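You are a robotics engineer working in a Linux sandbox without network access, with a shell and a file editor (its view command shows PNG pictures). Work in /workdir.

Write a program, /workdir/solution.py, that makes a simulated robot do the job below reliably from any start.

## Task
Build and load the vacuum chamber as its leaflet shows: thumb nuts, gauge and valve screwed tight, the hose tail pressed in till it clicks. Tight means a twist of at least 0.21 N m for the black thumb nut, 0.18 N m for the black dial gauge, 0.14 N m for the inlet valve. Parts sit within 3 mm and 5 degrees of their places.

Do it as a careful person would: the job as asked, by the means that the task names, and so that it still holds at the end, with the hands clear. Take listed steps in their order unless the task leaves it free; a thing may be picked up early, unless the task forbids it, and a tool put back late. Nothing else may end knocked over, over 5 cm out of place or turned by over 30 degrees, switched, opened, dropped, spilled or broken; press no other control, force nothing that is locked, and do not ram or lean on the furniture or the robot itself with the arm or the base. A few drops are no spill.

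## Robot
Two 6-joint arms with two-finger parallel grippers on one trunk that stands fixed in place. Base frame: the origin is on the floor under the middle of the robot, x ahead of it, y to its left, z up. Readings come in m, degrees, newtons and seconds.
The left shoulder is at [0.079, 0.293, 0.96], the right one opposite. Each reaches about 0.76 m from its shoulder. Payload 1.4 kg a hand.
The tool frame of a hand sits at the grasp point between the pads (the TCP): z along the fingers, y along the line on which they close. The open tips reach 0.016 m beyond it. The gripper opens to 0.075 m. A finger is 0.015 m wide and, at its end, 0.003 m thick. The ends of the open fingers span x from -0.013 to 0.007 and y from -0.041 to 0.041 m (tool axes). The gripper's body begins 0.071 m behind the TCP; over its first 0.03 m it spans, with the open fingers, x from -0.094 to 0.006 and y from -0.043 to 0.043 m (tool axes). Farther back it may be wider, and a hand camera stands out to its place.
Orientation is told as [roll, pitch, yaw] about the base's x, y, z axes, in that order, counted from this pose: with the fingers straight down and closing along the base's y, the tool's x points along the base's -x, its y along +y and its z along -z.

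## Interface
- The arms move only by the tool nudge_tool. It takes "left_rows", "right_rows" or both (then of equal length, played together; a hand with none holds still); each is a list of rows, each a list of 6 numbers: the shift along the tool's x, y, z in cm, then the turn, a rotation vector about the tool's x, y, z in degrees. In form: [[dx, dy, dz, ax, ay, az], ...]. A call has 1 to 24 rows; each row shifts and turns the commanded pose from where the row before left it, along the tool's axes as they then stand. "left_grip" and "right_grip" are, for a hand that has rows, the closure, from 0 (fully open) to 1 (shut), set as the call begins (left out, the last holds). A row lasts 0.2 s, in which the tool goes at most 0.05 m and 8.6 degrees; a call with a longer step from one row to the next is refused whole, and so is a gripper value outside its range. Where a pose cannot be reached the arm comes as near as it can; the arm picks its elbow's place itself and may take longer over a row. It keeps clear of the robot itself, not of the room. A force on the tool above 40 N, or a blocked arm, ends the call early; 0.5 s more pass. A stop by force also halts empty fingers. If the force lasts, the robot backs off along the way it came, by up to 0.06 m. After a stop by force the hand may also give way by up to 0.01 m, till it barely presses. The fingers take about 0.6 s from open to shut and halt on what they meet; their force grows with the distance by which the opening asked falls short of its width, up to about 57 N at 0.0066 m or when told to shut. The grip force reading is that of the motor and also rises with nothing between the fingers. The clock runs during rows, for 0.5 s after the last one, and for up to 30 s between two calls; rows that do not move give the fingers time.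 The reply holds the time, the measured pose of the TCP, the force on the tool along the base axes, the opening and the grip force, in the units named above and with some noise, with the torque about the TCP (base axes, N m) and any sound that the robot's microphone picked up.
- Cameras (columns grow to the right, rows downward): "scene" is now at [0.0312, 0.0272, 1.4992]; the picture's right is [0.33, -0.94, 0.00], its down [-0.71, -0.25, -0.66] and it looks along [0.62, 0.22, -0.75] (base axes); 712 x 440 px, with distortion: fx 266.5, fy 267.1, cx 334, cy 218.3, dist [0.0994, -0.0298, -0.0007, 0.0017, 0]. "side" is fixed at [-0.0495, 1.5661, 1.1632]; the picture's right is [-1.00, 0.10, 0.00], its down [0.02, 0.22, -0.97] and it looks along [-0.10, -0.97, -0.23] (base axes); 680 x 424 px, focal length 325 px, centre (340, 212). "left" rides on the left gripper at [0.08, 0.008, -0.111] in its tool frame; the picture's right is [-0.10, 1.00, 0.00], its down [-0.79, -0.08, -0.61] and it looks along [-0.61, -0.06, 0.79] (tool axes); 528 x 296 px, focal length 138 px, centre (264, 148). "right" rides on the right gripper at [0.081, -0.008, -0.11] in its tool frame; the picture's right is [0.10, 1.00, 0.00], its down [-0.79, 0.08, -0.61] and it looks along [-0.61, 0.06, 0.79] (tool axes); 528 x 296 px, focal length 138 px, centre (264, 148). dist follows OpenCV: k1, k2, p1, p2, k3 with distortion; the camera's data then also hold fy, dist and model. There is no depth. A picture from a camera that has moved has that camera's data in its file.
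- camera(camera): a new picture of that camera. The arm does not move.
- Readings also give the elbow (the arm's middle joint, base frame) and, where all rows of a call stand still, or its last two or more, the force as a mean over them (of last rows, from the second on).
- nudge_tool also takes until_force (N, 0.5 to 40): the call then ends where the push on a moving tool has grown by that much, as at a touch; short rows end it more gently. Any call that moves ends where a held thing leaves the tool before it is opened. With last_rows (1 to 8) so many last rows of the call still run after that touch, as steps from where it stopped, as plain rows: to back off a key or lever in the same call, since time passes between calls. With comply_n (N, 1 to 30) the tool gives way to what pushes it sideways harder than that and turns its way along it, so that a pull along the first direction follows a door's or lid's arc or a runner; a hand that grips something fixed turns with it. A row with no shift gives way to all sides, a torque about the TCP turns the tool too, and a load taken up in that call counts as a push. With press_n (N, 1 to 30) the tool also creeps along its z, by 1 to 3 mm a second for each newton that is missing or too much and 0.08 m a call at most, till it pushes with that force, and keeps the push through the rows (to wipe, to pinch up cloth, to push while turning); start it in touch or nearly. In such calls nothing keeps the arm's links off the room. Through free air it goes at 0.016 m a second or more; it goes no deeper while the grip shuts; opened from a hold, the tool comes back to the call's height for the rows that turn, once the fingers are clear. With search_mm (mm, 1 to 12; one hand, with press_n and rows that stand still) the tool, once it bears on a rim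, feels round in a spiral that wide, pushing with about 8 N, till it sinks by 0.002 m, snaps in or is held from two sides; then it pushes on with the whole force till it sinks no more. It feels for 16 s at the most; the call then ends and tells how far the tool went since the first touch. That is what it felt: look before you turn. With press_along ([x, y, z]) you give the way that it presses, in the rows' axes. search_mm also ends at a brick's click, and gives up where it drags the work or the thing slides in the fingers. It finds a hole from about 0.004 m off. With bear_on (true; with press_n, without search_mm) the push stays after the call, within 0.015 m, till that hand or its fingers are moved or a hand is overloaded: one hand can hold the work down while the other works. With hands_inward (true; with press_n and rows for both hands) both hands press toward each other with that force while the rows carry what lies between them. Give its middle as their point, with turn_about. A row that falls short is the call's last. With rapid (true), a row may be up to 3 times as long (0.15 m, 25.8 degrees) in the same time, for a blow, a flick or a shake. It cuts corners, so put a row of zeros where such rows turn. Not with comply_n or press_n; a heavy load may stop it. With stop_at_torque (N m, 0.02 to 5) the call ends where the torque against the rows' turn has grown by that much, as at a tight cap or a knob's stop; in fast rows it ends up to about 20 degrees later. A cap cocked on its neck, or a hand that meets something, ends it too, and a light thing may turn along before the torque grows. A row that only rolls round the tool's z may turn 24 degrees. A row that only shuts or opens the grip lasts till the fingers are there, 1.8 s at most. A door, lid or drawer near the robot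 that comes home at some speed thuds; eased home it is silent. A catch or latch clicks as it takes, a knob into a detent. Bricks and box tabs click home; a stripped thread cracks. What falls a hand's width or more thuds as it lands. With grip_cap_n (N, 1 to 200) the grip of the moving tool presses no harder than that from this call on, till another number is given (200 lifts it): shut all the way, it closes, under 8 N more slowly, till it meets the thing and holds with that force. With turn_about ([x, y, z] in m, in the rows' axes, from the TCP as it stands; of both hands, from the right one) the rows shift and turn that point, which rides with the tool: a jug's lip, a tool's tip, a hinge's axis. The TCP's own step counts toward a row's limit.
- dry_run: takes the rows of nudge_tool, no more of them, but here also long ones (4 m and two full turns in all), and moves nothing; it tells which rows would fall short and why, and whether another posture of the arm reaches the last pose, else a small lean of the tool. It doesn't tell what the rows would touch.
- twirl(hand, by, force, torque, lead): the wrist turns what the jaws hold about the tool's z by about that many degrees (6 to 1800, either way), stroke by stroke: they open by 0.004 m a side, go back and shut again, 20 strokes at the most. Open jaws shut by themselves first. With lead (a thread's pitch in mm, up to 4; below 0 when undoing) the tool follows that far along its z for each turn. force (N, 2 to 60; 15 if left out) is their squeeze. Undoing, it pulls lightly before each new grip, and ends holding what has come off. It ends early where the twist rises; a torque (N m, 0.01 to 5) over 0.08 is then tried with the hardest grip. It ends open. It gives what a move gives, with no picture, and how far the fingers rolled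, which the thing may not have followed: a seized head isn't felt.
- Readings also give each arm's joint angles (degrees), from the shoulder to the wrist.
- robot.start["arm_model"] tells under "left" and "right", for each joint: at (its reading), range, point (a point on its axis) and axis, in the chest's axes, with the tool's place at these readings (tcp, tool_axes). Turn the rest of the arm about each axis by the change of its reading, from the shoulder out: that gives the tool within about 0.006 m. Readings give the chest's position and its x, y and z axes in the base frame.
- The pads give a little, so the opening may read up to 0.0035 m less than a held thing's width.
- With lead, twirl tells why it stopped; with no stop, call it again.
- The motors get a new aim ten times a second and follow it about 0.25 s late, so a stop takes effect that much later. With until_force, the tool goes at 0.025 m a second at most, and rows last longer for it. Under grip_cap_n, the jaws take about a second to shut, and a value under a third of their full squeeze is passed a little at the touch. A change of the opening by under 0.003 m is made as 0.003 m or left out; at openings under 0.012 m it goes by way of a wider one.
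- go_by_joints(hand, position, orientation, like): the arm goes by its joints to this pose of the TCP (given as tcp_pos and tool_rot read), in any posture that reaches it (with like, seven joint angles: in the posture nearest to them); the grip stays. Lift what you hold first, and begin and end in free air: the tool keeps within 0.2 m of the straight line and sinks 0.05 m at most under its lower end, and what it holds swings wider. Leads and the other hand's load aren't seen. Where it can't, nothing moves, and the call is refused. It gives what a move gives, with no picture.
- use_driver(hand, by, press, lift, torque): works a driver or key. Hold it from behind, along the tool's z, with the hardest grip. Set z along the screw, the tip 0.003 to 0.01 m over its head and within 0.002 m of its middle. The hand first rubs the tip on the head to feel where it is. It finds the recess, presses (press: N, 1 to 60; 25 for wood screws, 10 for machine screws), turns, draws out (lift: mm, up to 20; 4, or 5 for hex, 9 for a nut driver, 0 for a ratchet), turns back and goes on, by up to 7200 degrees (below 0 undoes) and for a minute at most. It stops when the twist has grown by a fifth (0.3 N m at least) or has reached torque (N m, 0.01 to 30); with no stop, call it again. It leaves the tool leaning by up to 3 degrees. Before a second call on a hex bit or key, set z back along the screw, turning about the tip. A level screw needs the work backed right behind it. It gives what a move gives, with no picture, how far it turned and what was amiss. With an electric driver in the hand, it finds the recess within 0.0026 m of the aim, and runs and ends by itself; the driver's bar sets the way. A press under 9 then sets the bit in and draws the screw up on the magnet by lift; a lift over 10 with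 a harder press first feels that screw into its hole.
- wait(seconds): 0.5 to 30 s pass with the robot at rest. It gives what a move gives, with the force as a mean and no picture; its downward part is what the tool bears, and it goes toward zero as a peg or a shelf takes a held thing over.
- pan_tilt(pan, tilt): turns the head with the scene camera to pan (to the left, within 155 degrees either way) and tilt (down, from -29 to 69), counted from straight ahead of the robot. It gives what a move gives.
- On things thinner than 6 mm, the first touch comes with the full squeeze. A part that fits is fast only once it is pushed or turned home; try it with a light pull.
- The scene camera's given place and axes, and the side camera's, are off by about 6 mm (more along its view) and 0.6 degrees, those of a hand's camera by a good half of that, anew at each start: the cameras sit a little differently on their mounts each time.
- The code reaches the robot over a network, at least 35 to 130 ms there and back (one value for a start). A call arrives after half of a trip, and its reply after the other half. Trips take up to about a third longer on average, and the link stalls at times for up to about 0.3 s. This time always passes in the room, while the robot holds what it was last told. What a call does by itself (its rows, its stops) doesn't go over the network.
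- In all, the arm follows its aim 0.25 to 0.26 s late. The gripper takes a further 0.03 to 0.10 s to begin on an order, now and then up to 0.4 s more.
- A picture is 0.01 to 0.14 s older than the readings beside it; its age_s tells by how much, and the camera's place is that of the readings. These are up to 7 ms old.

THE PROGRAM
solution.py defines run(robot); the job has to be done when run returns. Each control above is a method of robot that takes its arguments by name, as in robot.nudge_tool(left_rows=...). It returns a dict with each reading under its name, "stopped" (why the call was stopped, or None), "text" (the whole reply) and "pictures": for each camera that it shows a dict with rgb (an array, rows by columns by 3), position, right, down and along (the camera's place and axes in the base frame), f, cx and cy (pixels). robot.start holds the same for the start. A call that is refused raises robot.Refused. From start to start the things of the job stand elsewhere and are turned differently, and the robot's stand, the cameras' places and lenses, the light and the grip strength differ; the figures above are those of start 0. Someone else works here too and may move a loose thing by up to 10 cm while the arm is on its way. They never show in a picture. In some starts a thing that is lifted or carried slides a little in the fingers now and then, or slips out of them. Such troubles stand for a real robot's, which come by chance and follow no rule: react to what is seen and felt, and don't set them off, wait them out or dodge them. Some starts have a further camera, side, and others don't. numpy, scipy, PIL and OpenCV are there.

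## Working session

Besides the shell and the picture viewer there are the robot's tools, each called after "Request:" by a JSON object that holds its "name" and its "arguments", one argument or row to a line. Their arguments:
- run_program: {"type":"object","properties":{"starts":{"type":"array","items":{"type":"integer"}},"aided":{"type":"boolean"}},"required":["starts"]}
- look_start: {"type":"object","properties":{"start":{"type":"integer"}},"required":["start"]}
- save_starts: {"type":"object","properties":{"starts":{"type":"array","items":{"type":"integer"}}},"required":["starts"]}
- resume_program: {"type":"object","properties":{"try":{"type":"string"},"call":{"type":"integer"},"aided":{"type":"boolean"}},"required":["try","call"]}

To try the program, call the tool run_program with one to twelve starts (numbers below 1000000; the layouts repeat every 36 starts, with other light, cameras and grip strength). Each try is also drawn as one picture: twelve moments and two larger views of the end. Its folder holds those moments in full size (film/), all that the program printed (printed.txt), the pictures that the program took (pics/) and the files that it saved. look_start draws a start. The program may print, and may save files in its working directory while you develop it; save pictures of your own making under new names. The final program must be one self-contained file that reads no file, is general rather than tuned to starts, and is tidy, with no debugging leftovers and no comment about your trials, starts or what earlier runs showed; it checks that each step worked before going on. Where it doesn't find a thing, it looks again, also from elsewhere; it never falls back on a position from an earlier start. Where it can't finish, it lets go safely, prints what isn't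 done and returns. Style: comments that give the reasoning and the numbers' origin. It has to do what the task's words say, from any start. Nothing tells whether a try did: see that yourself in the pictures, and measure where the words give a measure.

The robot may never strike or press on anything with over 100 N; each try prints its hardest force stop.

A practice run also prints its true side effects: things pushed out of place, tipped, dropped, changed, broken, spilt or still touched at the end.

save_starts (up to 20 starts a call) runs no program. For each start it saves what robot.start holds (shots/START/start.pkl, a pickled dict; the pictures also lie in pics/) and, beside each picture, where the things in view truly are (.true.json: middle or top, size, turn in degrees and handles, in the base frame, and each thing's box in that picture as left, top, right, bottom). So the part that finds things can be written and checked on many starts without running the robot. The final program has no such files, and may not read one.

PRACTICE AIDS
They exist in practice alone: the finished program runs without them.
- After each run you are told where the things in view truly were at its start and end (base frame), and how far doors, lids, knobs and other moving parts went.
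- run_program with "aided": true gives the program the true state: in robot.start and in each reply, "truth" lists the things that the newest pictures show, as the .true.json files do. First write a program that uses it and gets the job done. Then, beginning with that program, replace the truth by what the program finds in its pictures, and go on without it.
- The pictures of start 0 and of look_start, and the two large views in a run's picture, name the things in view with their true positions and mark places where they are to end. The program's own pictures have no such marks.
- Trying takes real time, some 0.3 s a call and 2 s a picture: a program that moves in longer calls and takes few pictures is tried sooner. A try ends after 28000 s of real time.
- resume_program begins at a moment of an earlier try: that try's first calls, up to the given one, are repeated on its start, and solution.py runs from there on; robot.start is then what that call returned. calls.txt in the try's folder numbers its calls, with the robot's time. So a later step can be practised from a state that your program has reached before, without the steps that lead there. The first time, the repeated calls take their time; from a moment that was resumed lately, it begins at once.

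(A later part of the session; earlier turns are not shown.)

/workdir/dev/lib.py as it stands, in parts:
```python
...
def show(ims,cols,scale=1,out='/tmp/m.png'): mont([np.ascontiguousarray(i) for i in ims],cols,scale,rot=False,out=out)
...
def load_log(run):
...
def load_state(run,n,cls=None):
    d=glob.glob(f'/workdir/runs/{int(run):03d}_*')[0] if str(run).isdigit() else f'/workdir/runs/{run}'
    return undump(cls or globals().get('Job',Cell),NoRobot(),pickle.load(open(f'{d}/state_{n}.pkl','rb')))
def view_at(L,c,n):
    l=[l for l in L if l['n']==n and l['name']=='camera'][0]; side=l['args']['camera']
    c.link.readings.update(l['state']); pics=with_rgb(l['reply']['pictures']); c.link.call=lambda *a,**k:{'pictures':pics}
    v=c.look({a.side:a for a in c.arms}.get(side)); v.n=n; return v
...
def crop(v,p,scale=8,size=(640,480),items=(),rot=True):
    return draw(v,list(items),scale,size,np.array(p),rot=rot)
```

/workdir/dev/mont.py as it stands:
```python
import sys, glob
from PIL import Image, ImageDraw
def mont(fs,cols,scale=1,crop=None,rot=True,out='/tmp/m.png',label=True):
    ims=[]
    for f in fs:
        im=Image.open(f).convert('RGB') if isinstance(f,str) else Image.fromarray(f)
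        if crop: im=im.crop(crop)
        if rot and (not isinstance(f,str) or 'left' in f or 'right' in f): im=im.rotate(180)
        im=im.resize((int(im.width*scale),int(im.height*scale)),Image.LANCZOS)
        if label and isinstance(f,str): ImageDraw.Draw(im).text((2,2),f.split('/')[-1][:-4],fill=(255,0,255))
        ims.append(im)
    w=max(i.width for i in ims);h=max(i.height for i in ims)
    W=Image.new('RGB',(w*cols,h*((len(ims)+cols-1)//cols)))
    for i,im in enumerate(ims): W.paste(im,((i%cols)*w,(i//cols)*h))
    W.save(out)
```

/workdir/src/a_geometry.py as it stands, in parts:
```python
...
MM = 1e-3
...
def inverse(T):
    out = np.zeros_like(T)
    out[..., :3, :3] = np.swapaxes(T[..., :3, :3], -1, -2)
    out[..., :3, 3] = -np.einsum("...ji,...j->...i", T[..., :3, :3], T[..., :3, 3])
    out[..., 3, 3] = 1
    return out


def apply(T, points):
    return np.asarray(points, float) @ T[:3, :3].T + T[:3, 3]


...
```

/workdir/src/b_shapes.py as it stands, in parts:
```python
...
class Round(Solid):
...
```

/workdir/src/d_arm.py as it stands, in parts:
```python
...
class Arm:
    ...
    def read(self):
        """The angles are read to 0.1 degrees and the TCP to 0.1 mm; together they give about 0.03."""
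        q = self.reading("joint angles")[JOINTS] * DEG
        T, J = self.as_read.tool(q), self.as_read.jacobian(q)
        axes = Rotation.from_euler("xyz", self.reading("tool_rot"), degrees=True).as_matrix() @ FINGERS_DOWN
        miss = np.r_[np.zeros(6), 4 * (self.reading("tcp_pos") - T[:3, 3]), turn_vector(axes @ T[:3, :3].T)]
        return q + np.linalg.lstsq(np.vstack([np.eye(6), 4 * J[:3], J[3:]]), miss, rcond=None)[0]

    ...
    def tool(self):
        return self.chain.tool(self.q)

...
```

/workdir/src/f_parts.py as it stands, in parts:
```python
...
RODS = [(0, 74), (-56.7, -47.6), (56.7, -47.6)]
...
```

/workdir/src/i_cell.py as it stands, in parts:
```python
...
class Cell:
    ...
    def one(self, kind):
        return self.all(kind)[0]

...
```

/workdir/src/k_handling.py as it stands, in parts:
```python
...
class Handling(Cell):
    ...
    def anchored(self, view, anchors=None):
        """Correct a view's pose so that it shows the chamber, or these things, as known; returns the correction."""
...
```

```bash
cd /workdir && f=$(ls -d runs/* | tail -1)/notes.txt; grep FAILED $f | cut -c1-150; grep -v -e anchor -e CHECKP -e sight -e kept -e target -e opening -e 'at grasp' -e ' miss' -e ' held' -e sank $f | cut -c1-150 | head -130
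```

```text
 416 PLAN red gasket left 1.36 42.00 [120.   0.]
 433   watch 3.46 False [ -10.22 -166.35  113.68]
 446     under 4.86 at [ 0.2 -0.2 -0. ] [-0.92  0.18]
 447     down [-0.79  1.34 -1.09] [0.32 0.2  0.05]
 452   SITS red gasket [-1.24  1.34 -0.83] [0.35 0.1  0.  ] 0.95 0.94
 452 PLAN lid right 0.87 30.00 [0. 0.]
 466   watch 3.43 False [-154.7   144.45   56.59]
 486     under 7.01 at [ 0.14  0.72 -0.  ] [-0.41  0.15]
 487     down [-0.1   0.52 -1.39] [ 0.01  0.13 -0.11]
 492   SITS lid [-1.09 -0.73 -0.26] [0.41 0.17 0.04] 0.82 0.80
 492 PLAN washer left 0.77 24.00 [120. 150.]
 512     under -0.51 at [ 0.15 -0.39  0.  ] [ 0.24 -0.43]
 513     under -0.44 at [-1.6   0.61  0.  ] [-1.52  0.58]
 514     under -0.43 at [-1.37  0.35  0.  ] [-1.29  0.32]
 515     under -0.29 at [0.11 0.76 0.  ] [0.16 0.73]
 516     under -0.05 at [-0.87  0.27  0.  ] [-0.86  0.27]
 517     under 0.04 at [-1.04 -0.4  -0.  ] [-1.05 -0.39]
 519     under 8.29 at [ 2.62 -0.51  0.  ] [1.09 0.18]
 520     down [ 2.06 -0.08  9.54] [-0.15 -0.82  0.11]
 525   SITS washer [-1.36 -0.33 -0.73] [-0.36 -0.36 -0.  ] 0.29 0.69
 525 PLAN washer left 0.85 24.00 [120. 150.]
 550     under 4.98 at [0.13 0.2  0.  ] [-0.53  0.44]
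 559 TRIAL (-2.5, 0) [-2.62  0.01 -0.16] [ 0.81  0.15 -7.11] [ 0.2  -0.07 -8.34] IN
 568 TRIAL (-2.5, 1) [-2.47  0.2  -0.42] [ 1.12  0.16 -8.47] [ 1.12  0.16 -8.47] IN
 580 TRIAL (-2.5, -1) [-2.76 -2.31  0.11] [ 0.03 -2.56  0.03] [ 0.01 -2.23  0.42] no
 589 TRIAL (-1, 1.5) [-0.95  1.03  0.4 ] [1.2  0.68 0.09] [1.03 0.87 0.36] no
 597 TRIAL (-4, -1.5) [-4.13 -1.85  0.17] [ 0.94 -1.49 -7.35] [ 0.94 -1.49 -7.35] IN
 614     under 7.86 at [ 1.04 -0.6  -0.  ] [-0.03 -0.2 ]
 615     down [ 0.78 -0.07  6.49] [ 0.36 -0.14  0.04]
 620   SITS washer [ 0.52 -0.51  1.01] [ 0.05  0.19 -0.  ] 0.54 0.63
 620 PLAN washer right 0.98 18.00 [190. 230.]
 649     under -0.25 at [0.75 0.09 0.  ] [0.77 0.11]
 650     under -0.49 at [ 1.09 -0.24 -0.  ] [ 1.13 -0.19]
 654     under 1.87 at [-0.91 -0.14  0.  ] [-1.07 -0.31]
 658     under 2.37 at [-0.47 -0.79  0.  ] [-0.68 -1.02]
 659     under 13.47 at [ 0.36 -0.27  0.  ] [-0.97 -1.67]
 660     down [-0.39 -1.43  5.39] [-0.52  0.11 -0.08]
 667   SITS washer [-2.18 -0.82  0.08] [ 1.61 -0.21 -0.  ] 0.61 0.69
 667 PLAN nut left 0.74 18.00 [100. 150.]
 684   watch 2.58 False [-194.22  -87.23   44.9 ]
 693     under -0.45 at [-0.47 -0.36  0.  ] [-0.39 -0.4 ]
 694     under -0.50 at [-0.49  0.38  0.  ] [-0.4   0.34]
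 695     under -0.32 at [-1.64  0.47  0.  ] [-1.58  0.45]
 696     under -0.22 at [-1.47  0.48  0.  ] [-1.43  0.46]
 697     under -0.17 at [-1.24  0.93  0.  ] [-1.21  0.92]
 698     under -0.06 at [0.01 0.15 0.  ] [0.02 0.14]
 699     under 0.07 at [-1.17  0.3   0.  ] [-1.18  0.31]
 700     under 0.14 at [-0.16  0.78  0.  ] [-0.18  0.79]
 701     under 0.35 at [ 1.27 -0.19  0.  ] [ 1.21 -0.16]
 702     under 0.53 at [-1.02 -0.28  0.  ] [-1.12 -0.24]
 703     under 0.66 at [ 0.86 -0.24  0.  ] [ 0.75 -0.19]
 704     under 0.69 at [-0.56  0.49  0.  ] [-0.68  0.54]
 705 wall 783.55 cpu 17.29
```

```bash
cd /workdir
cat > /tmp/a.py <<'E'
exec(open('/workdir/dev/lib.py').read())
L=load_log(28); ims=[]
c=load_state(28,706,Handling); base=c.one('base'); rod=apply(base.T,np.r_[RODS[1],168]*MM); l=c.arms[0]
for n in (708,711,713):
    v=view_at(L,c,n); v.hands=[]; cor=c.anchored(v); ims.append(crop(v,rod,7,(520,640),[(l.held.solids+[Round(8,(0,4))],inverse(c.arms[0].corrections.get('base',np.eye(4)))@l.tool@l.in_hand)]))
show(ims,3)
for x in L:
    if 706<=x['n']<=716 and x['name']=='nudge_tool': print(x['n'],x['state']['left_contact_force'],x['state']['left_moment'],x['state']['left_finger_force'],x['state']['left_opening'])
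E
python /tmp/a.py
```

```text
    anchor right [2.97 3.06 2.25] [0.49 0.36 0.09] 0.76 0.58
    anchor right [0.72 5.35 2.5 ] [0.62 0.33 0.02] 0.77 0.58
    anchor right [0.85 5.31 2.54] [0.65 0.28 0.03] 0.77 0.62
706 [-2.4, 1.6, 4.7] [0.0, -0.01, 0.0] 21.4 0.0288
709 [-2.2, 4.5, -0.2] [-0.48, -0.13, -0.62] 21.8 0.0288
710 [-2.1, -0.6, -1.0] [-0.03, -0.05, 0.01] 22.5 0.0286
712 [0.0, -0.2, -0.6] [0.0, -0.02, 0.0] 22.0 0.0286
714 [0.3, 0.4, 6.1] [-0.01, 0.02, -0.07] 23.0 0.0286
715 [-0.7, 1.2, 0.2] [-0.18, 0.01, -0.18] 0.1 0.0416
```

View /tmp/m.png

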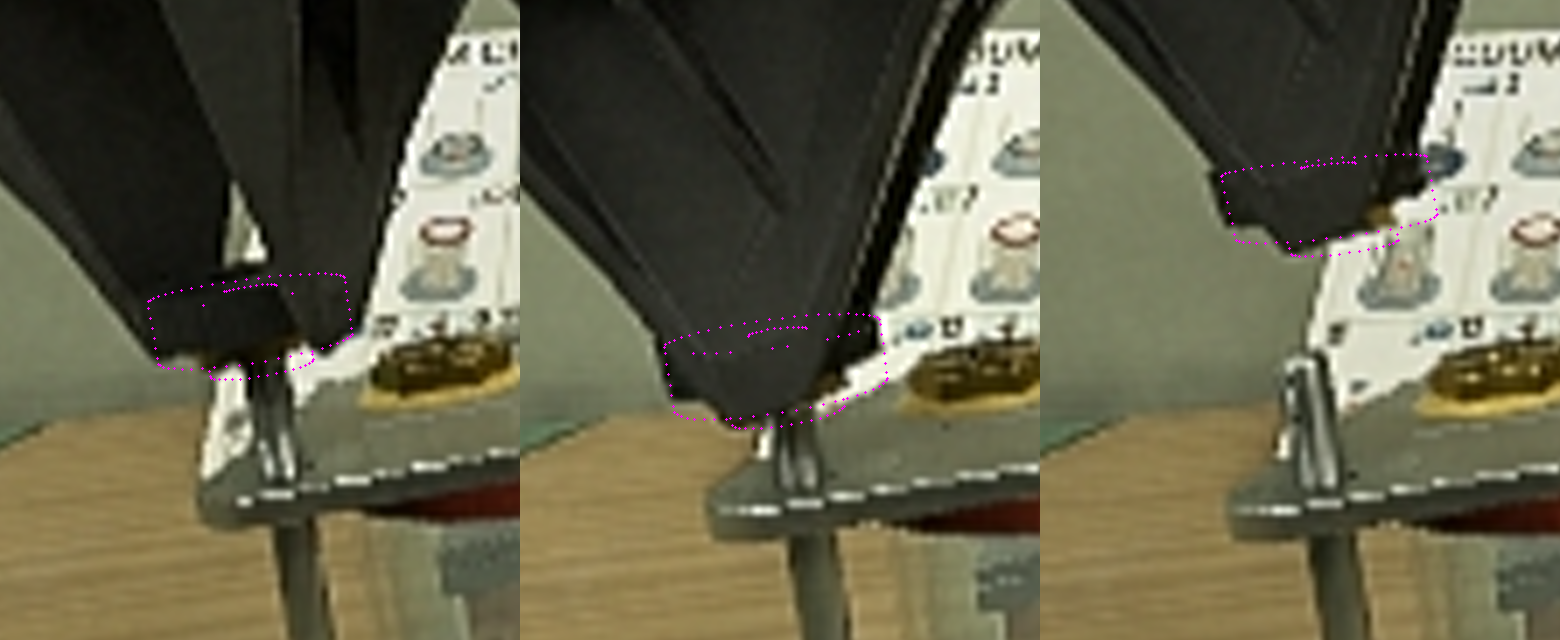

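```bash
cd /workdir && wc -l src/*.py dev/*.py && ls runs | tail -20
```

```text
   170 src/a_geometry.py
   164 src/b_shapes.py
   209 src/c_vision.py
   333 src/d_arm.py
   156 src/e_calibration.py
   130 src/f_parts.py
   144 src/g_finding.py
   144 src/h_planning.py
   164 src/i_cell.py
    97 src/j_grips.py
   320 src/k_handling.py
    58 dev/ba.py
    32 dev/base0.py
    68 dev/base1.py
    23 dev/c1.py
    19 dev/c2.py
     7 dev/c3.py
    40 dev/c4.py
    16 dev/c5.py
    13 dev/c6.py
    10 dev/common.py
     9 dev/ed.py
    26 dev/fing.py
    25 dev/kin0.py
   132 dev/lib.py
    15 dev/mont.py
    40 dev/t1.py
    17 dev/t2.py
     4 dev/t3.py
    12 dev/t4.py
    49 dev/t5.py
    47 dev/tail.py
    14 dev/tri.py
   145 dev/vis.py
  2852 total
013_start0
013_start14
013_start3
014_start0
015_start0
016_start0
017_start0
018_start0
019_start0
020_start0
021_start0
022_start0
023_start0
024_start0
025_start0
026_start0
027_start0
028_start0
029_start0
030_start0
```

```bash
cd /workdir && cat src/a_geometry.py src/d_arm.py
```

```text
import copy
import itertools

import cv2
import numpy as np
from scipy.spatial import ConvexHull, cKDTree
from scipy.spatial.distance import cdist
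from scipy.spatial.transform import Rotation

MM = 1e-3
DEG = np.pi / 180
EX, EY, EZ = np.eye(3)
FINGERS_DOWN = np.diag([-1.0, 1.0, -1.0])  # tool axes at roll = pitch = yaw = 0


class Failed(Exception):
    """A step, or one attempt at it, did not work out."""


# ---------------------------------------------------------------------------
# Poses: 4 x 4 matrices, in metres and radians; most helpers also take stacks.
# ---------------------------------------------------------------------------

def pose(rotation=None, at=(0, 0, 0)):
    T = np.eye(4)
    if rotation is not None:
        T[:3, :3] = rotation
    T[:3, 3] = at
    return T


def inverse(T):
    out = np.zeros_like(T)
    out[..., :3, :3] = np.swapaxes(T[..., :3, :3], -1, -2)
    out[..., :3, 3] = -np.einsum("...ji,...j->...i", T[..., :3, :3], T[..., :3, 3])
    out[..., 3, 3] = 1
    return out


def apply(T, points):
    return np.asarray(points, float) @ T[:3, :3].T + T[:3, 3]


def turn(vector):
    return cv2.Rodrigues(np.asarray(vector, float))[0]


def turn_vector(rotation):
    return Rotation.from_matrix(rotation[..., :3, :3]).as_rotvec()


def flat(x=0.0, y=0.0, z=0.0, yaw=0.0):
    return pose(turn(yaw * EZ), (x, y, z))


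def nudged(x):
    """The pose for a small shift x[:3] and turn x[3:]."""
    return pose(turn(x[3:]), x[:3])


def shifted(T, by):
    return pose(T[:3, :3], T[:3, 3] + by)


def yaw_of(T):
    return np.arctan2(T[1, 0] - T[0, 1], T[0, 0] + T[1, 1])


def tilt_of(T):
    return np.arccos(np.clip(T[2, 2], -1, 1))


def wrapped(angle, period=2 * np.pi):
    return (angle + period / 2) % period - period / 2


def norm(v):
    return np.sqrt(np.sum(np.square(v), axis=-1))


def unit(v):
    return v / (norm(v)[..., None] + 1e-12)


def hand_axes(heading, lean=0.0, roll=0.0):
    """Fingers down, rolled about themselves, then leaned out toward `heading`."""
    return turn(heading * EZ) @ turn(-lean * EY) @ turn(roll * EZ) @ FINGERS_DOWN


# ---------------------------------------------------------------------------
# Kinematics. The lengths are those of robot.start["arm_model"], turned to the
# posture with the upper arm upright, the forearm level and the fingers down.
# ---------------------------------------------------------------------------

JOINTS = [0, 1, 3, 4, 5, 6]  # the third of the seven angles read is a dummy
SQUARE = np.array([0, 0, 90, 90, 90, 0]) * DEG
LOWEST = np.array([-148, -88, 2, -88, 2, -118]) * DEG
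HIGHEST = np.array([173, 118, 175, 88, 178, 118]) * DEG
SHOULDER = np.array([0.020, 0, 0])
UPPER_ARM = np.array([0, 0, 0.264])
FOREARM = np.array([0.245, 0, 0.060])
WRIST_DROP = np.array([0, 0, -0.074])
WRIST_TO_TCP = np.array([0.044, 0, 0.1663])  # tool axes


def about(axis, angle):
    """Stack of rotations about base axis 0, 1 or 2."""
    R = np.zeros(np.shape(angle) + (3, 3))
    i, j = (axis + 1) % 3, (axis + 2) % 3
    R[..., axis, axis] = 1
    R[..., i, i] = R[..., j, j] = np.cos(angle)
    R[..., j, i] = np.sin(angle)
    R[..., i, j] = -R[..., j, i]
    return R


class Chain:
    def __init__(self, side):
        self.sign = 1 if side == "left" else -1
        self.root = np.array([0.06, 0.3 * self.sign, 0.96])

    def frames(self, q):
        """Tool pose, and a point on each joint's axis with its direction."""
        d, s = np.moveaxis(np.asarray(q) - SQUARE, -1, 0), self.sign
        r1 = about(2, -s * d[0])
        r2, r3, r4 = (r1 @ about(1, d[1:k].sum(0)) for k in (2, 3, 4))
        r5 = r4 @ about(0, s * d[4])
        tool = r5 @ about(2, s * d[5]) @ FINGERS_DOWN
        shoulder = self.root + r1 @ SHOULDER
        elbow = shoulder + r2 @ UPPER_ARM
        knuckle = elbow + r3 @ FOREARM
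        wrist = knuckle + r4 @ WRIST_DROP
        T = np.zeros(d.shape[1:] + (4, 4))
        T[..., :3, :3], T[..., :3, 3], T[..., 3, 3] = tool, wrist + tool @ WRIST_TO_TCP, 1
        points = np.stack([self.root + 0 * wrist, shoulder, elbow, knuckle, wrist, wrist], -2)
        axes = np.stack([-s * r1[..., 2], r1[..., 1], r1[..., 1], r1[..., 1],
                         s * r4[..., 0], s * r5[..., 2]], -2)
        return T, points, axes

    def tool(self, q):
        return self.frames(q)[0]

    def jacobian(self, q, point=(0, 0, 0)):
        """Shift of a point (tool axes) and turn of the tool, per joint angle."""
        T, points, axes = self.frames(q)
        return np.vstack([np.cross(axes, apply(T, point) - points).T, axes.T])

    def solve(self, T):
        """Elbow-up joint angles for tool poses; NaN where the arm is too short."""
        s = self.sign
        wrist = T[..., :3, 3] - T[..., :3, :3] @ WRIST_TO_TCP - self.root
        heading = np.arctan2(wrist[..., 1], wrist[..., 0])
        M = about(2, -heading) @ T[..., :3, :3] @ FINGERS_DOWN
        pitch = np.arctan2(M[..., 0, 2], M[..., 2, 2])
        out = norm(wrist[..., :2]) - SHOULDER[0] - WRIST_DROP[2] * np.sin(pitch)
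        up = wrist[..., 2] - WRIST_DROP[2] * np.cos(pitch)
        a, b, c = UPPER_ARM[2], norm(FOREARM), np.hypot(out, up)
        with np.errstate(invalid="ignore"):
            q2 = np.arctan2(out, up) - np.arccos((a * a + c * c - b * b) / (2 * a * c))
            q3 = np.arccos((c * c - a * a - b * b) / (2 * a * b)) - np.arctan2(FOREARM[0], FOREARM[2])
        return SQUARE + np.stack([-s * heading, q2, q3, pitch - q2 - q3,
                                  -s * np.arcsin(np.clip(M[..., 1, 2], -1, 1)),
                                  s * np.arctan2(M[..., 1, 0], M[..., 1, 1])], -1)

    def wrist_load(self, q):
        """Torque of the hand's weight (about 1.1 kg) on the three wrist joints."""
        T, points, axes = self.frames(q)
        middle = T[..., :3, 3] + T[..., :3, :3] @ np.array([-0.028, 0, -0.125])
        torque = np.sum(axes * np.cross(middle[..., None, :] - points, -11 * EZ), -1)
        return torque * np.array([0, 0, 0, 1, 1, 1])


# ---------------------------------------------------------------------------
# One arm: its true pose, and moves that allow for its soft, sticky joints.
# A joint is a spring with dry friction: it trails its aim by a fixed angle while
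# it slides and stands still inside that band. So the rows are worked out in joint
# space, with the aim led by that angle, and end with the aim in the band's middle.
# ---------------------------------------------------------------------------

TRAIL = np.array([0.55, 1.45, 1.05, 1.25, 1.0, 0.8]) * DEG  # aim minus reading, sliding
DRAG = np.array([0.2, 0.2, 0.2, 1.0, 1.0, 1.0])  # viscous lag, in rows
STIFFNESS = np.array([80.0, 80, 80, 10, 10, 10])  # N m / rad
FLEX = np.array([0, 0, 0, 0.35, 0.6, 0.6]) * DEG  # bend past the encoder, per N m
WEIGHTS = {"tube": 2.1, "lid": 3.5, "sinker": 1.2, "gauge": 1.0, "valve": 0.8}  # N, felt at the wrist
FULL_OPENING = 75 * MM
ROW_SHIFT, ROW_TURN, CALL_ROWS = 0.049, 8.4 * DEG, 24  # just inside the limits of nudge_tool


class Link:
    """The robot's calls, keeping the newest readings."""

    def __init__(self, robot):
        self.robot, self.readings = robot, dict(robot.start)

    def call(self, name, **arguments):
        try:
            reply = getattr(self.robot, name)(**arguments)
        except self.robot.Refused as refusal:
            raise Failed(f"{name} was refused: {refusal}") from None
        self.readings.update(reply)
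        return reply


class Arm:
    def __init__(self, link, side):
        self.link, self.side, self.chain, self.as_read = link, side, Chain(side), Chain(side)
        self.offsets = np.zeros(6)  # true minus read joint angles; see Calibration
        self.aim = self.read()
        self.mount = inverse(self.chain.tool(self.aim)) @ View(link.readings["pictures"][side]).T
        self.friction = np.column_stack([np.zeros(6), TRAIL])  # per joint: middle and half width of its band
        self.doubt = np.tile(np.diag([0.4 * DEG, 0.15 * DEG]) ** 2, (6, 1, 1))
        self.kick = np.full((6, 2), 1.3) * TRAIL[:, None]  # pulse that just frees a joint, each way
        self.closure, self.held, self.grasp = 0.0, None, None
        self.corrections = {}  # by kind of anchor: the last one that its camera needed
        self.in_hand = self.as_taken = np.eye(4)  # the held part in the tool's axes: now, and when gripped

    def reading(self, name):
        return np.array(self.link.readings[f"{self.side}_{name}"])

    def read(self):
        """The angles are read to 0.1 degrees and the TCP to 0.1 mm; together they give about 0.03."""
        q = self.reading("joint angles")[JOINTS] * DEG
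        T, J = self.as_read.tool(q), self.as_read.jacobian(q)
        axes = Rotation.from_euler("xyz", self.reading("tool_rot"), degrees=True).as_matrix() @ FINGERS_DOWN
        miss = np.r_[np.zeros(6), 4 * (self.reading("tcp_pos") - T[:3, 3]), turn_vector(axes @ T[:3, :3].T)]
        return q + np.linalg.lstsq(np.vstack([np.eye(6), 4 * J[:3], J[3:]]), miss, rcond=None)[0]

    def error(self, q):
        return self.offsets + FLEX * self.chain.wrist_load(q)

    @property
    def q(self):
        read = self.read()
        return read + self.error(read)

    @property
    def tool(self):
        return self.chain.tool(self.q)

    @property
    def opening(self):
        return float(self.reading("opening"))

    def room(self, q):
        """The least angle between true joint angles and the ends of their ranges; -1 if unreachable."""
        read = q - self.offsets
        room = np.minimum(read - LOWEST, HIGHEST - read)
        room[..., 2] -= 20 * DEG  # the elbow is straight at 14 degrees, and of no use near there
        return np.nan_to_num(room.min(-1), nan=-1.0)

    def send(self, aims, **options):
        """Play joint aims as rows, split where a step is too long."""
        aims = np.clip(np.vstack([self.aim, aims]), LOWEST + 0.2 * DEG, HIGHEST - 0.2 * DEG)
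        aims[0], aims[:, 2] = self.aim, np.maximum(aims[:, 2], 17 * DEG)
        while True:
            poses = self.chain.tool(aims)
            steps = inverse(poses[:-1]) @ poses[1:]
            counts = np.ceil(np.maximum(norm(steps[:, :3, 3]) / ROW_SHIFT, norm(turn_vector(steps)) / ROW_TURN))
            if counts.max() <= 1:
                break
            aims = np.vstack([aims[0]] + [np.linspace(a, b, max(int(n), 1) + 1)[1:]
                                          for a, b, n in zip(aims, aims[1:], counts)])
        rows = np.column_stack([steps[:, :3, 3] * 100, turn_vector(steps) / DEG]).tolist()
        for first in range(0, len(rows), CALL_ROWS):
            reply = self.link.call("nudge_tool", **{f"{self.side}_rows": rows[first:first + CALL_ROWS],
                                                    f"{self.side}_grip": self.closure}, **options)
            if reply["stopped"] or "out of reach" in reply["text"]:
                self.aim = self.read()  # after a stop the robot aims at where the arm stands
                if not reply["stopped"]:
                    self.link.call("go_by_joints", hand=self.side, position=self.reading("tcp_pos").tolist(),
                                   orientation=self.reading("tool_rot").tolist(),
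                                   like=self.reading("joint angles").tolist())
                raise Failed(f"the {self.side} arm was stopped: {reply['stopped'] or 'out of reach'}")
        self.aim = aims[-1]

    def bearing(self, q):
        """How far the joints give under the weight of what the hand holds."""
        if not self.held:
            return np.zeros(6)
        middle = apply(self.in_hand, self.held.corners.mean(0))
        return self.chain.jacobian(q, middle)[2] * WEIGHTS.get(self.held.kind, 0) / STIFFNESS

    def neutral(self, read):
        """The aim that lies in the middle of the joints' bands at these readings."""
        return read + self.friction[:, 0] + self.bearing(read)

    def follow(self, path, push=None, at=(0, 0, 0), hold=2, wait=0, learn=True, **options):
        """Run along true joint angles, one a row.

        `push` is a wrench (tool on work, at a point of the tool) to build up on the way and keep,
        or a pair of them for the start and the end. `wait` rows come first, for the fingers.
        """
        start = self.read()
        path = np.vstack([start, path - self.error(np.asarray(path))])
        still = np.abs(path - start).max(0) < 0.1 * DEG
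        path[:, still] = start[still]
        steps = np.diff(path, axis=0)
        speed = np.vstack([0 * start, (steps[:-1] + steps[1:]) / 2, 0 * start])
        way = np.zeros_like(path)
        for k in range(len(steps)):
            moving = np.clip(steps[k] / (0.03 * DEG), -1, 1)
            way[k + 1] = np.where(np.abs(moving) < 1, np.clip(way[k] + moving, -1, 1), moving)
        way[0] = way[1]
        aims = np.array([self.neutral(q) for q in path]) + self.friction[:, 1] * way + DRAG * speed
        aims = np.vstack([aims] + [aims[-1]] * hold)
        if push is not None:
            first, last = push if np.ndim(push) == 2 else (np.zeros(6), push)
            wrenches, reads = np.linspace(first, last, len(aims)), [*path, *[path[-1]] * hold]
            aims = aims + [w @ self.chain.jacobian(q, at) / STIFFNESS for q, w in zip(reads, wrenches)]
        else:
            aims = np.vstack([aims, self.neutral(path[-1])])
        self.send(np.vstack([*[self.aim] * wait, aims]), **options)
        if push is not None or not learn:
            return
        end = self.read()
        slid = (np.sum(steps[-4:] * way[-1], 0) > 0.2 * DEG) & (np.abs(end - start) > 0.15 * DEG)
        self.learn(path[-1] - end, way[-1], slid & (np.abs(way[-1]) == 1))

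    def learn(self, short, way, slid):
        """Kalman update of each joint's band from how far it fell short; the band drifts with posture."""
        self.doubt[:, 0, 0] += (0.1 * DEG) ** 2
        for j in np.flatnonzero(slid):
            h = np.array([1, way[j]])
            gain = self.doubt[j] @ h / (h @ self.doubt[j] @ h + (0.15 * DEG) ** 2)
            self.friction[j] += gain * np.clip(short[j], -2 * DEG, 2 * DEG)
            self.doubt[j] -= np.outer(gain, h @ self.doubt[j])

    def timed(self, path, pace):
        """Rows along a joint path with a soft start and stop; `pace` is metres per row."""
        poses = self.chain.tool(path)
        steps = inverse(poses[:-1]) @ poses[1:]
        length = np.r_[0, np.cumsum(np.maximum(norm(steps[:, :3, 3]), 0.3 * norm(turn_vector(steps))) + 1e-9)]
        count = int(length[-1] / pace) + 2
        speed = np.minimum(np.minimum(np.arange(count) + 1, count - np.arange(count)), 3.0)
        at = np.cumsum(speed) / speed.sum() * length[-1]
        return np.column_stack([np.interp(at, length, joint) for joint in path.T])

    def line(self, goal, start=None, count=12):
        """Joint angles along the straight way of the tool to a pose."""
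        start = self.tool if start is None else start
        share = np.linspace(0, 1, count)[:, None]
        poses = np.tile(np.eye(4), (count, 1, 1))
        poses[:, :3, 3] = start[:3, 3] + share * (goal[:3, 3] - start[:3, 3])
        poses[:, :3, :3] = start[:3, :3] @ Rotation.from_rotvec(share * turn_vector(inverse(start) @ goal)).as_matrix()
        return self.chain.solve(poses)

    def move(self, goal, pace=0.008, **options):
        path = self.line(goal)
        if np.isnan(path).any() or self.room(path[-1]) < -0.5 * DEG:
            raise Failed(f"out of the {self.side} arm's reach")
        self.follow(self.timed(path, pace), **options)

    def rise(self, by):
        """Straight up. Far out the shoulder sticks hardest, so the height is checked."""
        goal = shifted(self.tool, by * EZ)
        for _ in range(3):
            if goal[2, 3] - self.tool[2, 3] > min(5 * MM, by / 3):
                self.move(goal)

    def rest(self, rows=1):
        """Put the aim in the middle of the bands where the arm stands: it then presses on nothing."""
        self.send([self.neutral(self.read())] * rows)

    def set_opening(self, opening):
        """The fingers go there as the next move begins."""
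        self.closure = float(np.clip(1 - opening / FULL_OPENING, 0, 1))

    def grip(self, opening, rows=4, **options):
        self.set_opening(opening)
        self.send([self.aim] * rows, **options)

    def swung(self, q, point, height):
        """Joint angles with a point of the tool brought to a height by the shoulder alone."""
        q = q.copy()
        for _ in range(3):
            q[1] += (height - apply(self.chain.tool(q), point)[2]) / self.chain.jacobian(q, point)[2, 1]
        return q

    def sink(self, point, height, tries=4):
        """Lower a point of the tool by the shoulder alone: the other joints stay stuck, so the way is known.

        In free air, what it falls short by tells the shoulder's friction here and now. With that
        known, a last sink (tries = 0) presses with about 0.4 N for each millimetre it is kept from.
        """
        for _ in range(max(tries, 1)):
            start = self.q
            end = self.swung(start, point, height)
            if end[1] - start[1] < 0.12 * DEG:
                return
            self.follow(self.timed(np.linspace(start, end, 5), 0.004), learn=False)
            if tries:
                self.friction[1, 0] += 0.85 * np.clip(end[1] - self.q[1], -DEG, DEG)
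                note("      sank", (end[1] - start[1]) / DEG, (end[1] - self.q[1]) / DEG, self.friction[1] / DEG)  #dev

    def landing_miss(self, frame, goal):
        """Shift (x, y) and yaw from where sinking would bring a frame of the tool to `goal`."""
        landed = self.chain.tool(self.swung(self.q, frame[:3, 3], goal[2, 3])) @ frame
        return np.r_[goal[:2, 3] - landed[:2, 3], turn_vector(goal @ inverse(landed))[2]]

    def jog(self, frame, miss, lever, least, peck_to=None):
        """One small step of a frame of the tool by `miss`; yaw counts as much as it moves a point at `lever`.

        The big joints jump by millimetres when they break free. The wrist's joints, given
        one-row pulses, step by about 0.45 of what the pulse has over their breakaway.
        With `peck_to` the shoulder lifts the tool a little for the step and then lets it down toward that height.
        """
        before, size = self.read(), 3 if lever else 2
        J = self.chain.jacobian(self.q, frame[:3, 3])[[0, 1, 5]] * [[1], [1], [lever]]
        joints = max(([3, 4, 5][:size], [3, 0, 5][:size], [2, 4, 5][:size]),
                     key=lambda some: abs(np.linalg.det(J[:size, some])) * (4 if some[:2] == [3, 4] else 1))
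        want, pulse = np.zeros(6), np.zeros(6)
        want[joints] = np.linalg.solve(J[:size, joints], (miss * [1, 1, lever])[:size])
        joints = [j for j in joints if norm(J[:, j] * want[j]) > least]
        for j in joints:
            pulse[j] = np.sign(want[j]) * (self.kick[j, int(want[j] > 0)] + 2.0 * min(abs(want[j]), DEG))
        middle, after = self.neutral(before), np.clip(want, -0.5 * DEG, 0.5 * DEG)
        if peck_to:
            down = self.swung(self.q + want, frame[:3, 3], peck_to)[1] - self.q[1]
            shoulder = (self.friction[1, 1] * np.array([-1, -1, -1, 0, 1, 1, 1, 1, 0])
                        + np.r_[np.array([-0.5, -0.5, -0.4, 0]) * DEG, down * np.array([0.3, 0.7, 1, 1, 0.5])])
            self.send(middle + np.outer(shoulder, np.eye(6)[1]) + [0 * pulse, 0 * pulse, pulse, *[after] * 6])
        else:
            self.send([middle + pulse, middle + after])
        moved = self.read() - before
        for j in joints:
            short = min(abs(want[j]), DEG) - moved[j] * np.sign(want[j])
            stuck = abs(moved[j]) < 0.06 * DEG
            self.kick[j, int(want[j] > 0)] += np.clip(0.8 * short + 0.1 * DEG * stuck, -0.4 * DEG, 0.4 * DEG)
        self.kick = np.clip(self.kick, 0.3 * TRAIL[:, None], 2.5 * TRAIL[:, None])

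    def slide(self, point, by, force):
        """Shift a point of the tool a little, by the shoulder and the wrist, while it presses with `force`."""
        q, step, joints = self.q, np.zeros(6), [1, 3, 4]
        step[joints] = np.linalg.solve(self.chain.jacobian(q, point)[:3, joints], by)
        self.follow(np.linspace(q, q + step, 7)[1:], push=[np.r_[force, 0, 0, 0]] * 2, at=point, hold=1)

    def trim(self, frame, goal, within, lever=0.0, tries=6):
        """Bring the landing miss under `within`."""
        for _ in range(tries):
            miss = self.landing_miss(frame, goal)
            if norm(miss * [1, 1, lever]) < within:
                return
            self.jog(frame, miss, lever, within / 2)

    def hover(self, frame, goal, height):
        """The tool's pose from which sinking by `height` brings a frame of the tool to `goal`."""
        q = self.chain.solve(goal @ inverse(frame))
        if self.room(q) < -0.5 * DEG:
            raise Failed(f"out of the {self.side} arm's reach")
        return self.chain.tool(self.swung(q, frame[:3, 3], goal[2, 3] + height))

    def look(self):
        view = View(self.link.call("camera", camera=self.side)["pictures"][self.side])
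        view.arm, view.read, view.opening = self, self.read(), self.opening
        self.locate(view)
        for hull in hand_hulls(view.opening):
            view.cover(apply(inverse(self.mount), hull))
        return view

    def locate(self, view):
        view.tool = self.chain.tool(view.read + self.error(view.read))
        view.T = view.tool @ self.mount


# The finger in the tool's axes (mm), measured with both hands' cameras: at each z the
# x of its back edge and its thickness. Its front face is at x = 6, its pad is flat.
FINGER = np.array([(14.5, -9.8, 1.9), (8, -15.8, 3.1), (0, -21.6, 4.6), (-10, -28.1, 6.2),
                   (-25, -37.2, 12.4), (-45, -50.9, 20.8), (-71, -94, 24)])
FINGER_FRONT, FINGER_END = 6.0, 15.4
PAD_THICKNESS = 0.9  # the fingers look that much farther out than the opening reads
DARK = (-1, 0, 0)


def finger_outline(opening):
    wires, pad = [], opening / MM / 2 + PAD_THICKNESS
    for side in (1, -1):
        if pad > 10:
            wires.append(Wire([(x, side * pad, z) for z, x, _ in FINGER[:6]], (0, side, 0), DARK))
        wires.append(Wire([(FINGER_FRONT, side * (pad + t), z) for z, _, t in FINGER[:6]], (0, -side, 0), DARK))
        wires.append(Wire([(FINGER_FRONT, side * (pad + y), FINGER_END) for y in (0.3, 1.5)], -EZ, DARK))
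    return wires


def hand_hulls(opening):
    """Convex pieces of the hand that stand in its own camera's picture."""
    pad = opening / MM / 2 + PAD_THICKNESS
    hulls = [list(itertools.product((-94, 8), (-46, 46), (-71, -100))),
             list(itertools.product((-80, 20), (-36, 36), (-85, -135)))]
    for side, first in itertools.product((1, -1), range(len(FINGER) - 1)):
        hulls.append([(x, side * (pad + y), z + (z > 10)) for z, back, thick in FINGER[first:first + 2]
                      for x, y in ((back, 0), (FINGER_FRONT, 0), (FINGER_FRONT, thick))])
    return [np.array(hull, float) * MM for hull in hulls]


def hand_solids(opening, sign):
    """The hand as it hides things from other cameras, in the tool's axes."""
    sideways, pad = pose(turn(-90 * DEG * EX)), opening / MM / 2 + PAD_THICKNESS
    solids = [box((-95, 9), (-45, 45), (-100, -70)), Round(33, (-220, -100), at=(-44, 0)),
              box((68, 106), (8 * sign - 22, 8 * sign + 22), (-138, -100)), box((0, 70), (-10, 18), (-128, -112))]
    for (z0, back0, _), (z1, back1, thick) in ((FINGER[0], FINGER[3]), (FINGER[3], FINGER[5]), (FINGER[5], FINGER[6])):
        corners = [(back0 - 1, -z0 - 1.5), (FINGER_FRONT + 1, -z0 - 1.5), (FINGER_FRONT + 1, -z1), (back1 - 1, -z1)]
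        solids += [Prism(corners, y, frame=sideways) for y in ((pad, pad + thick), (-pad - thick, -pad))]
    return solids
```

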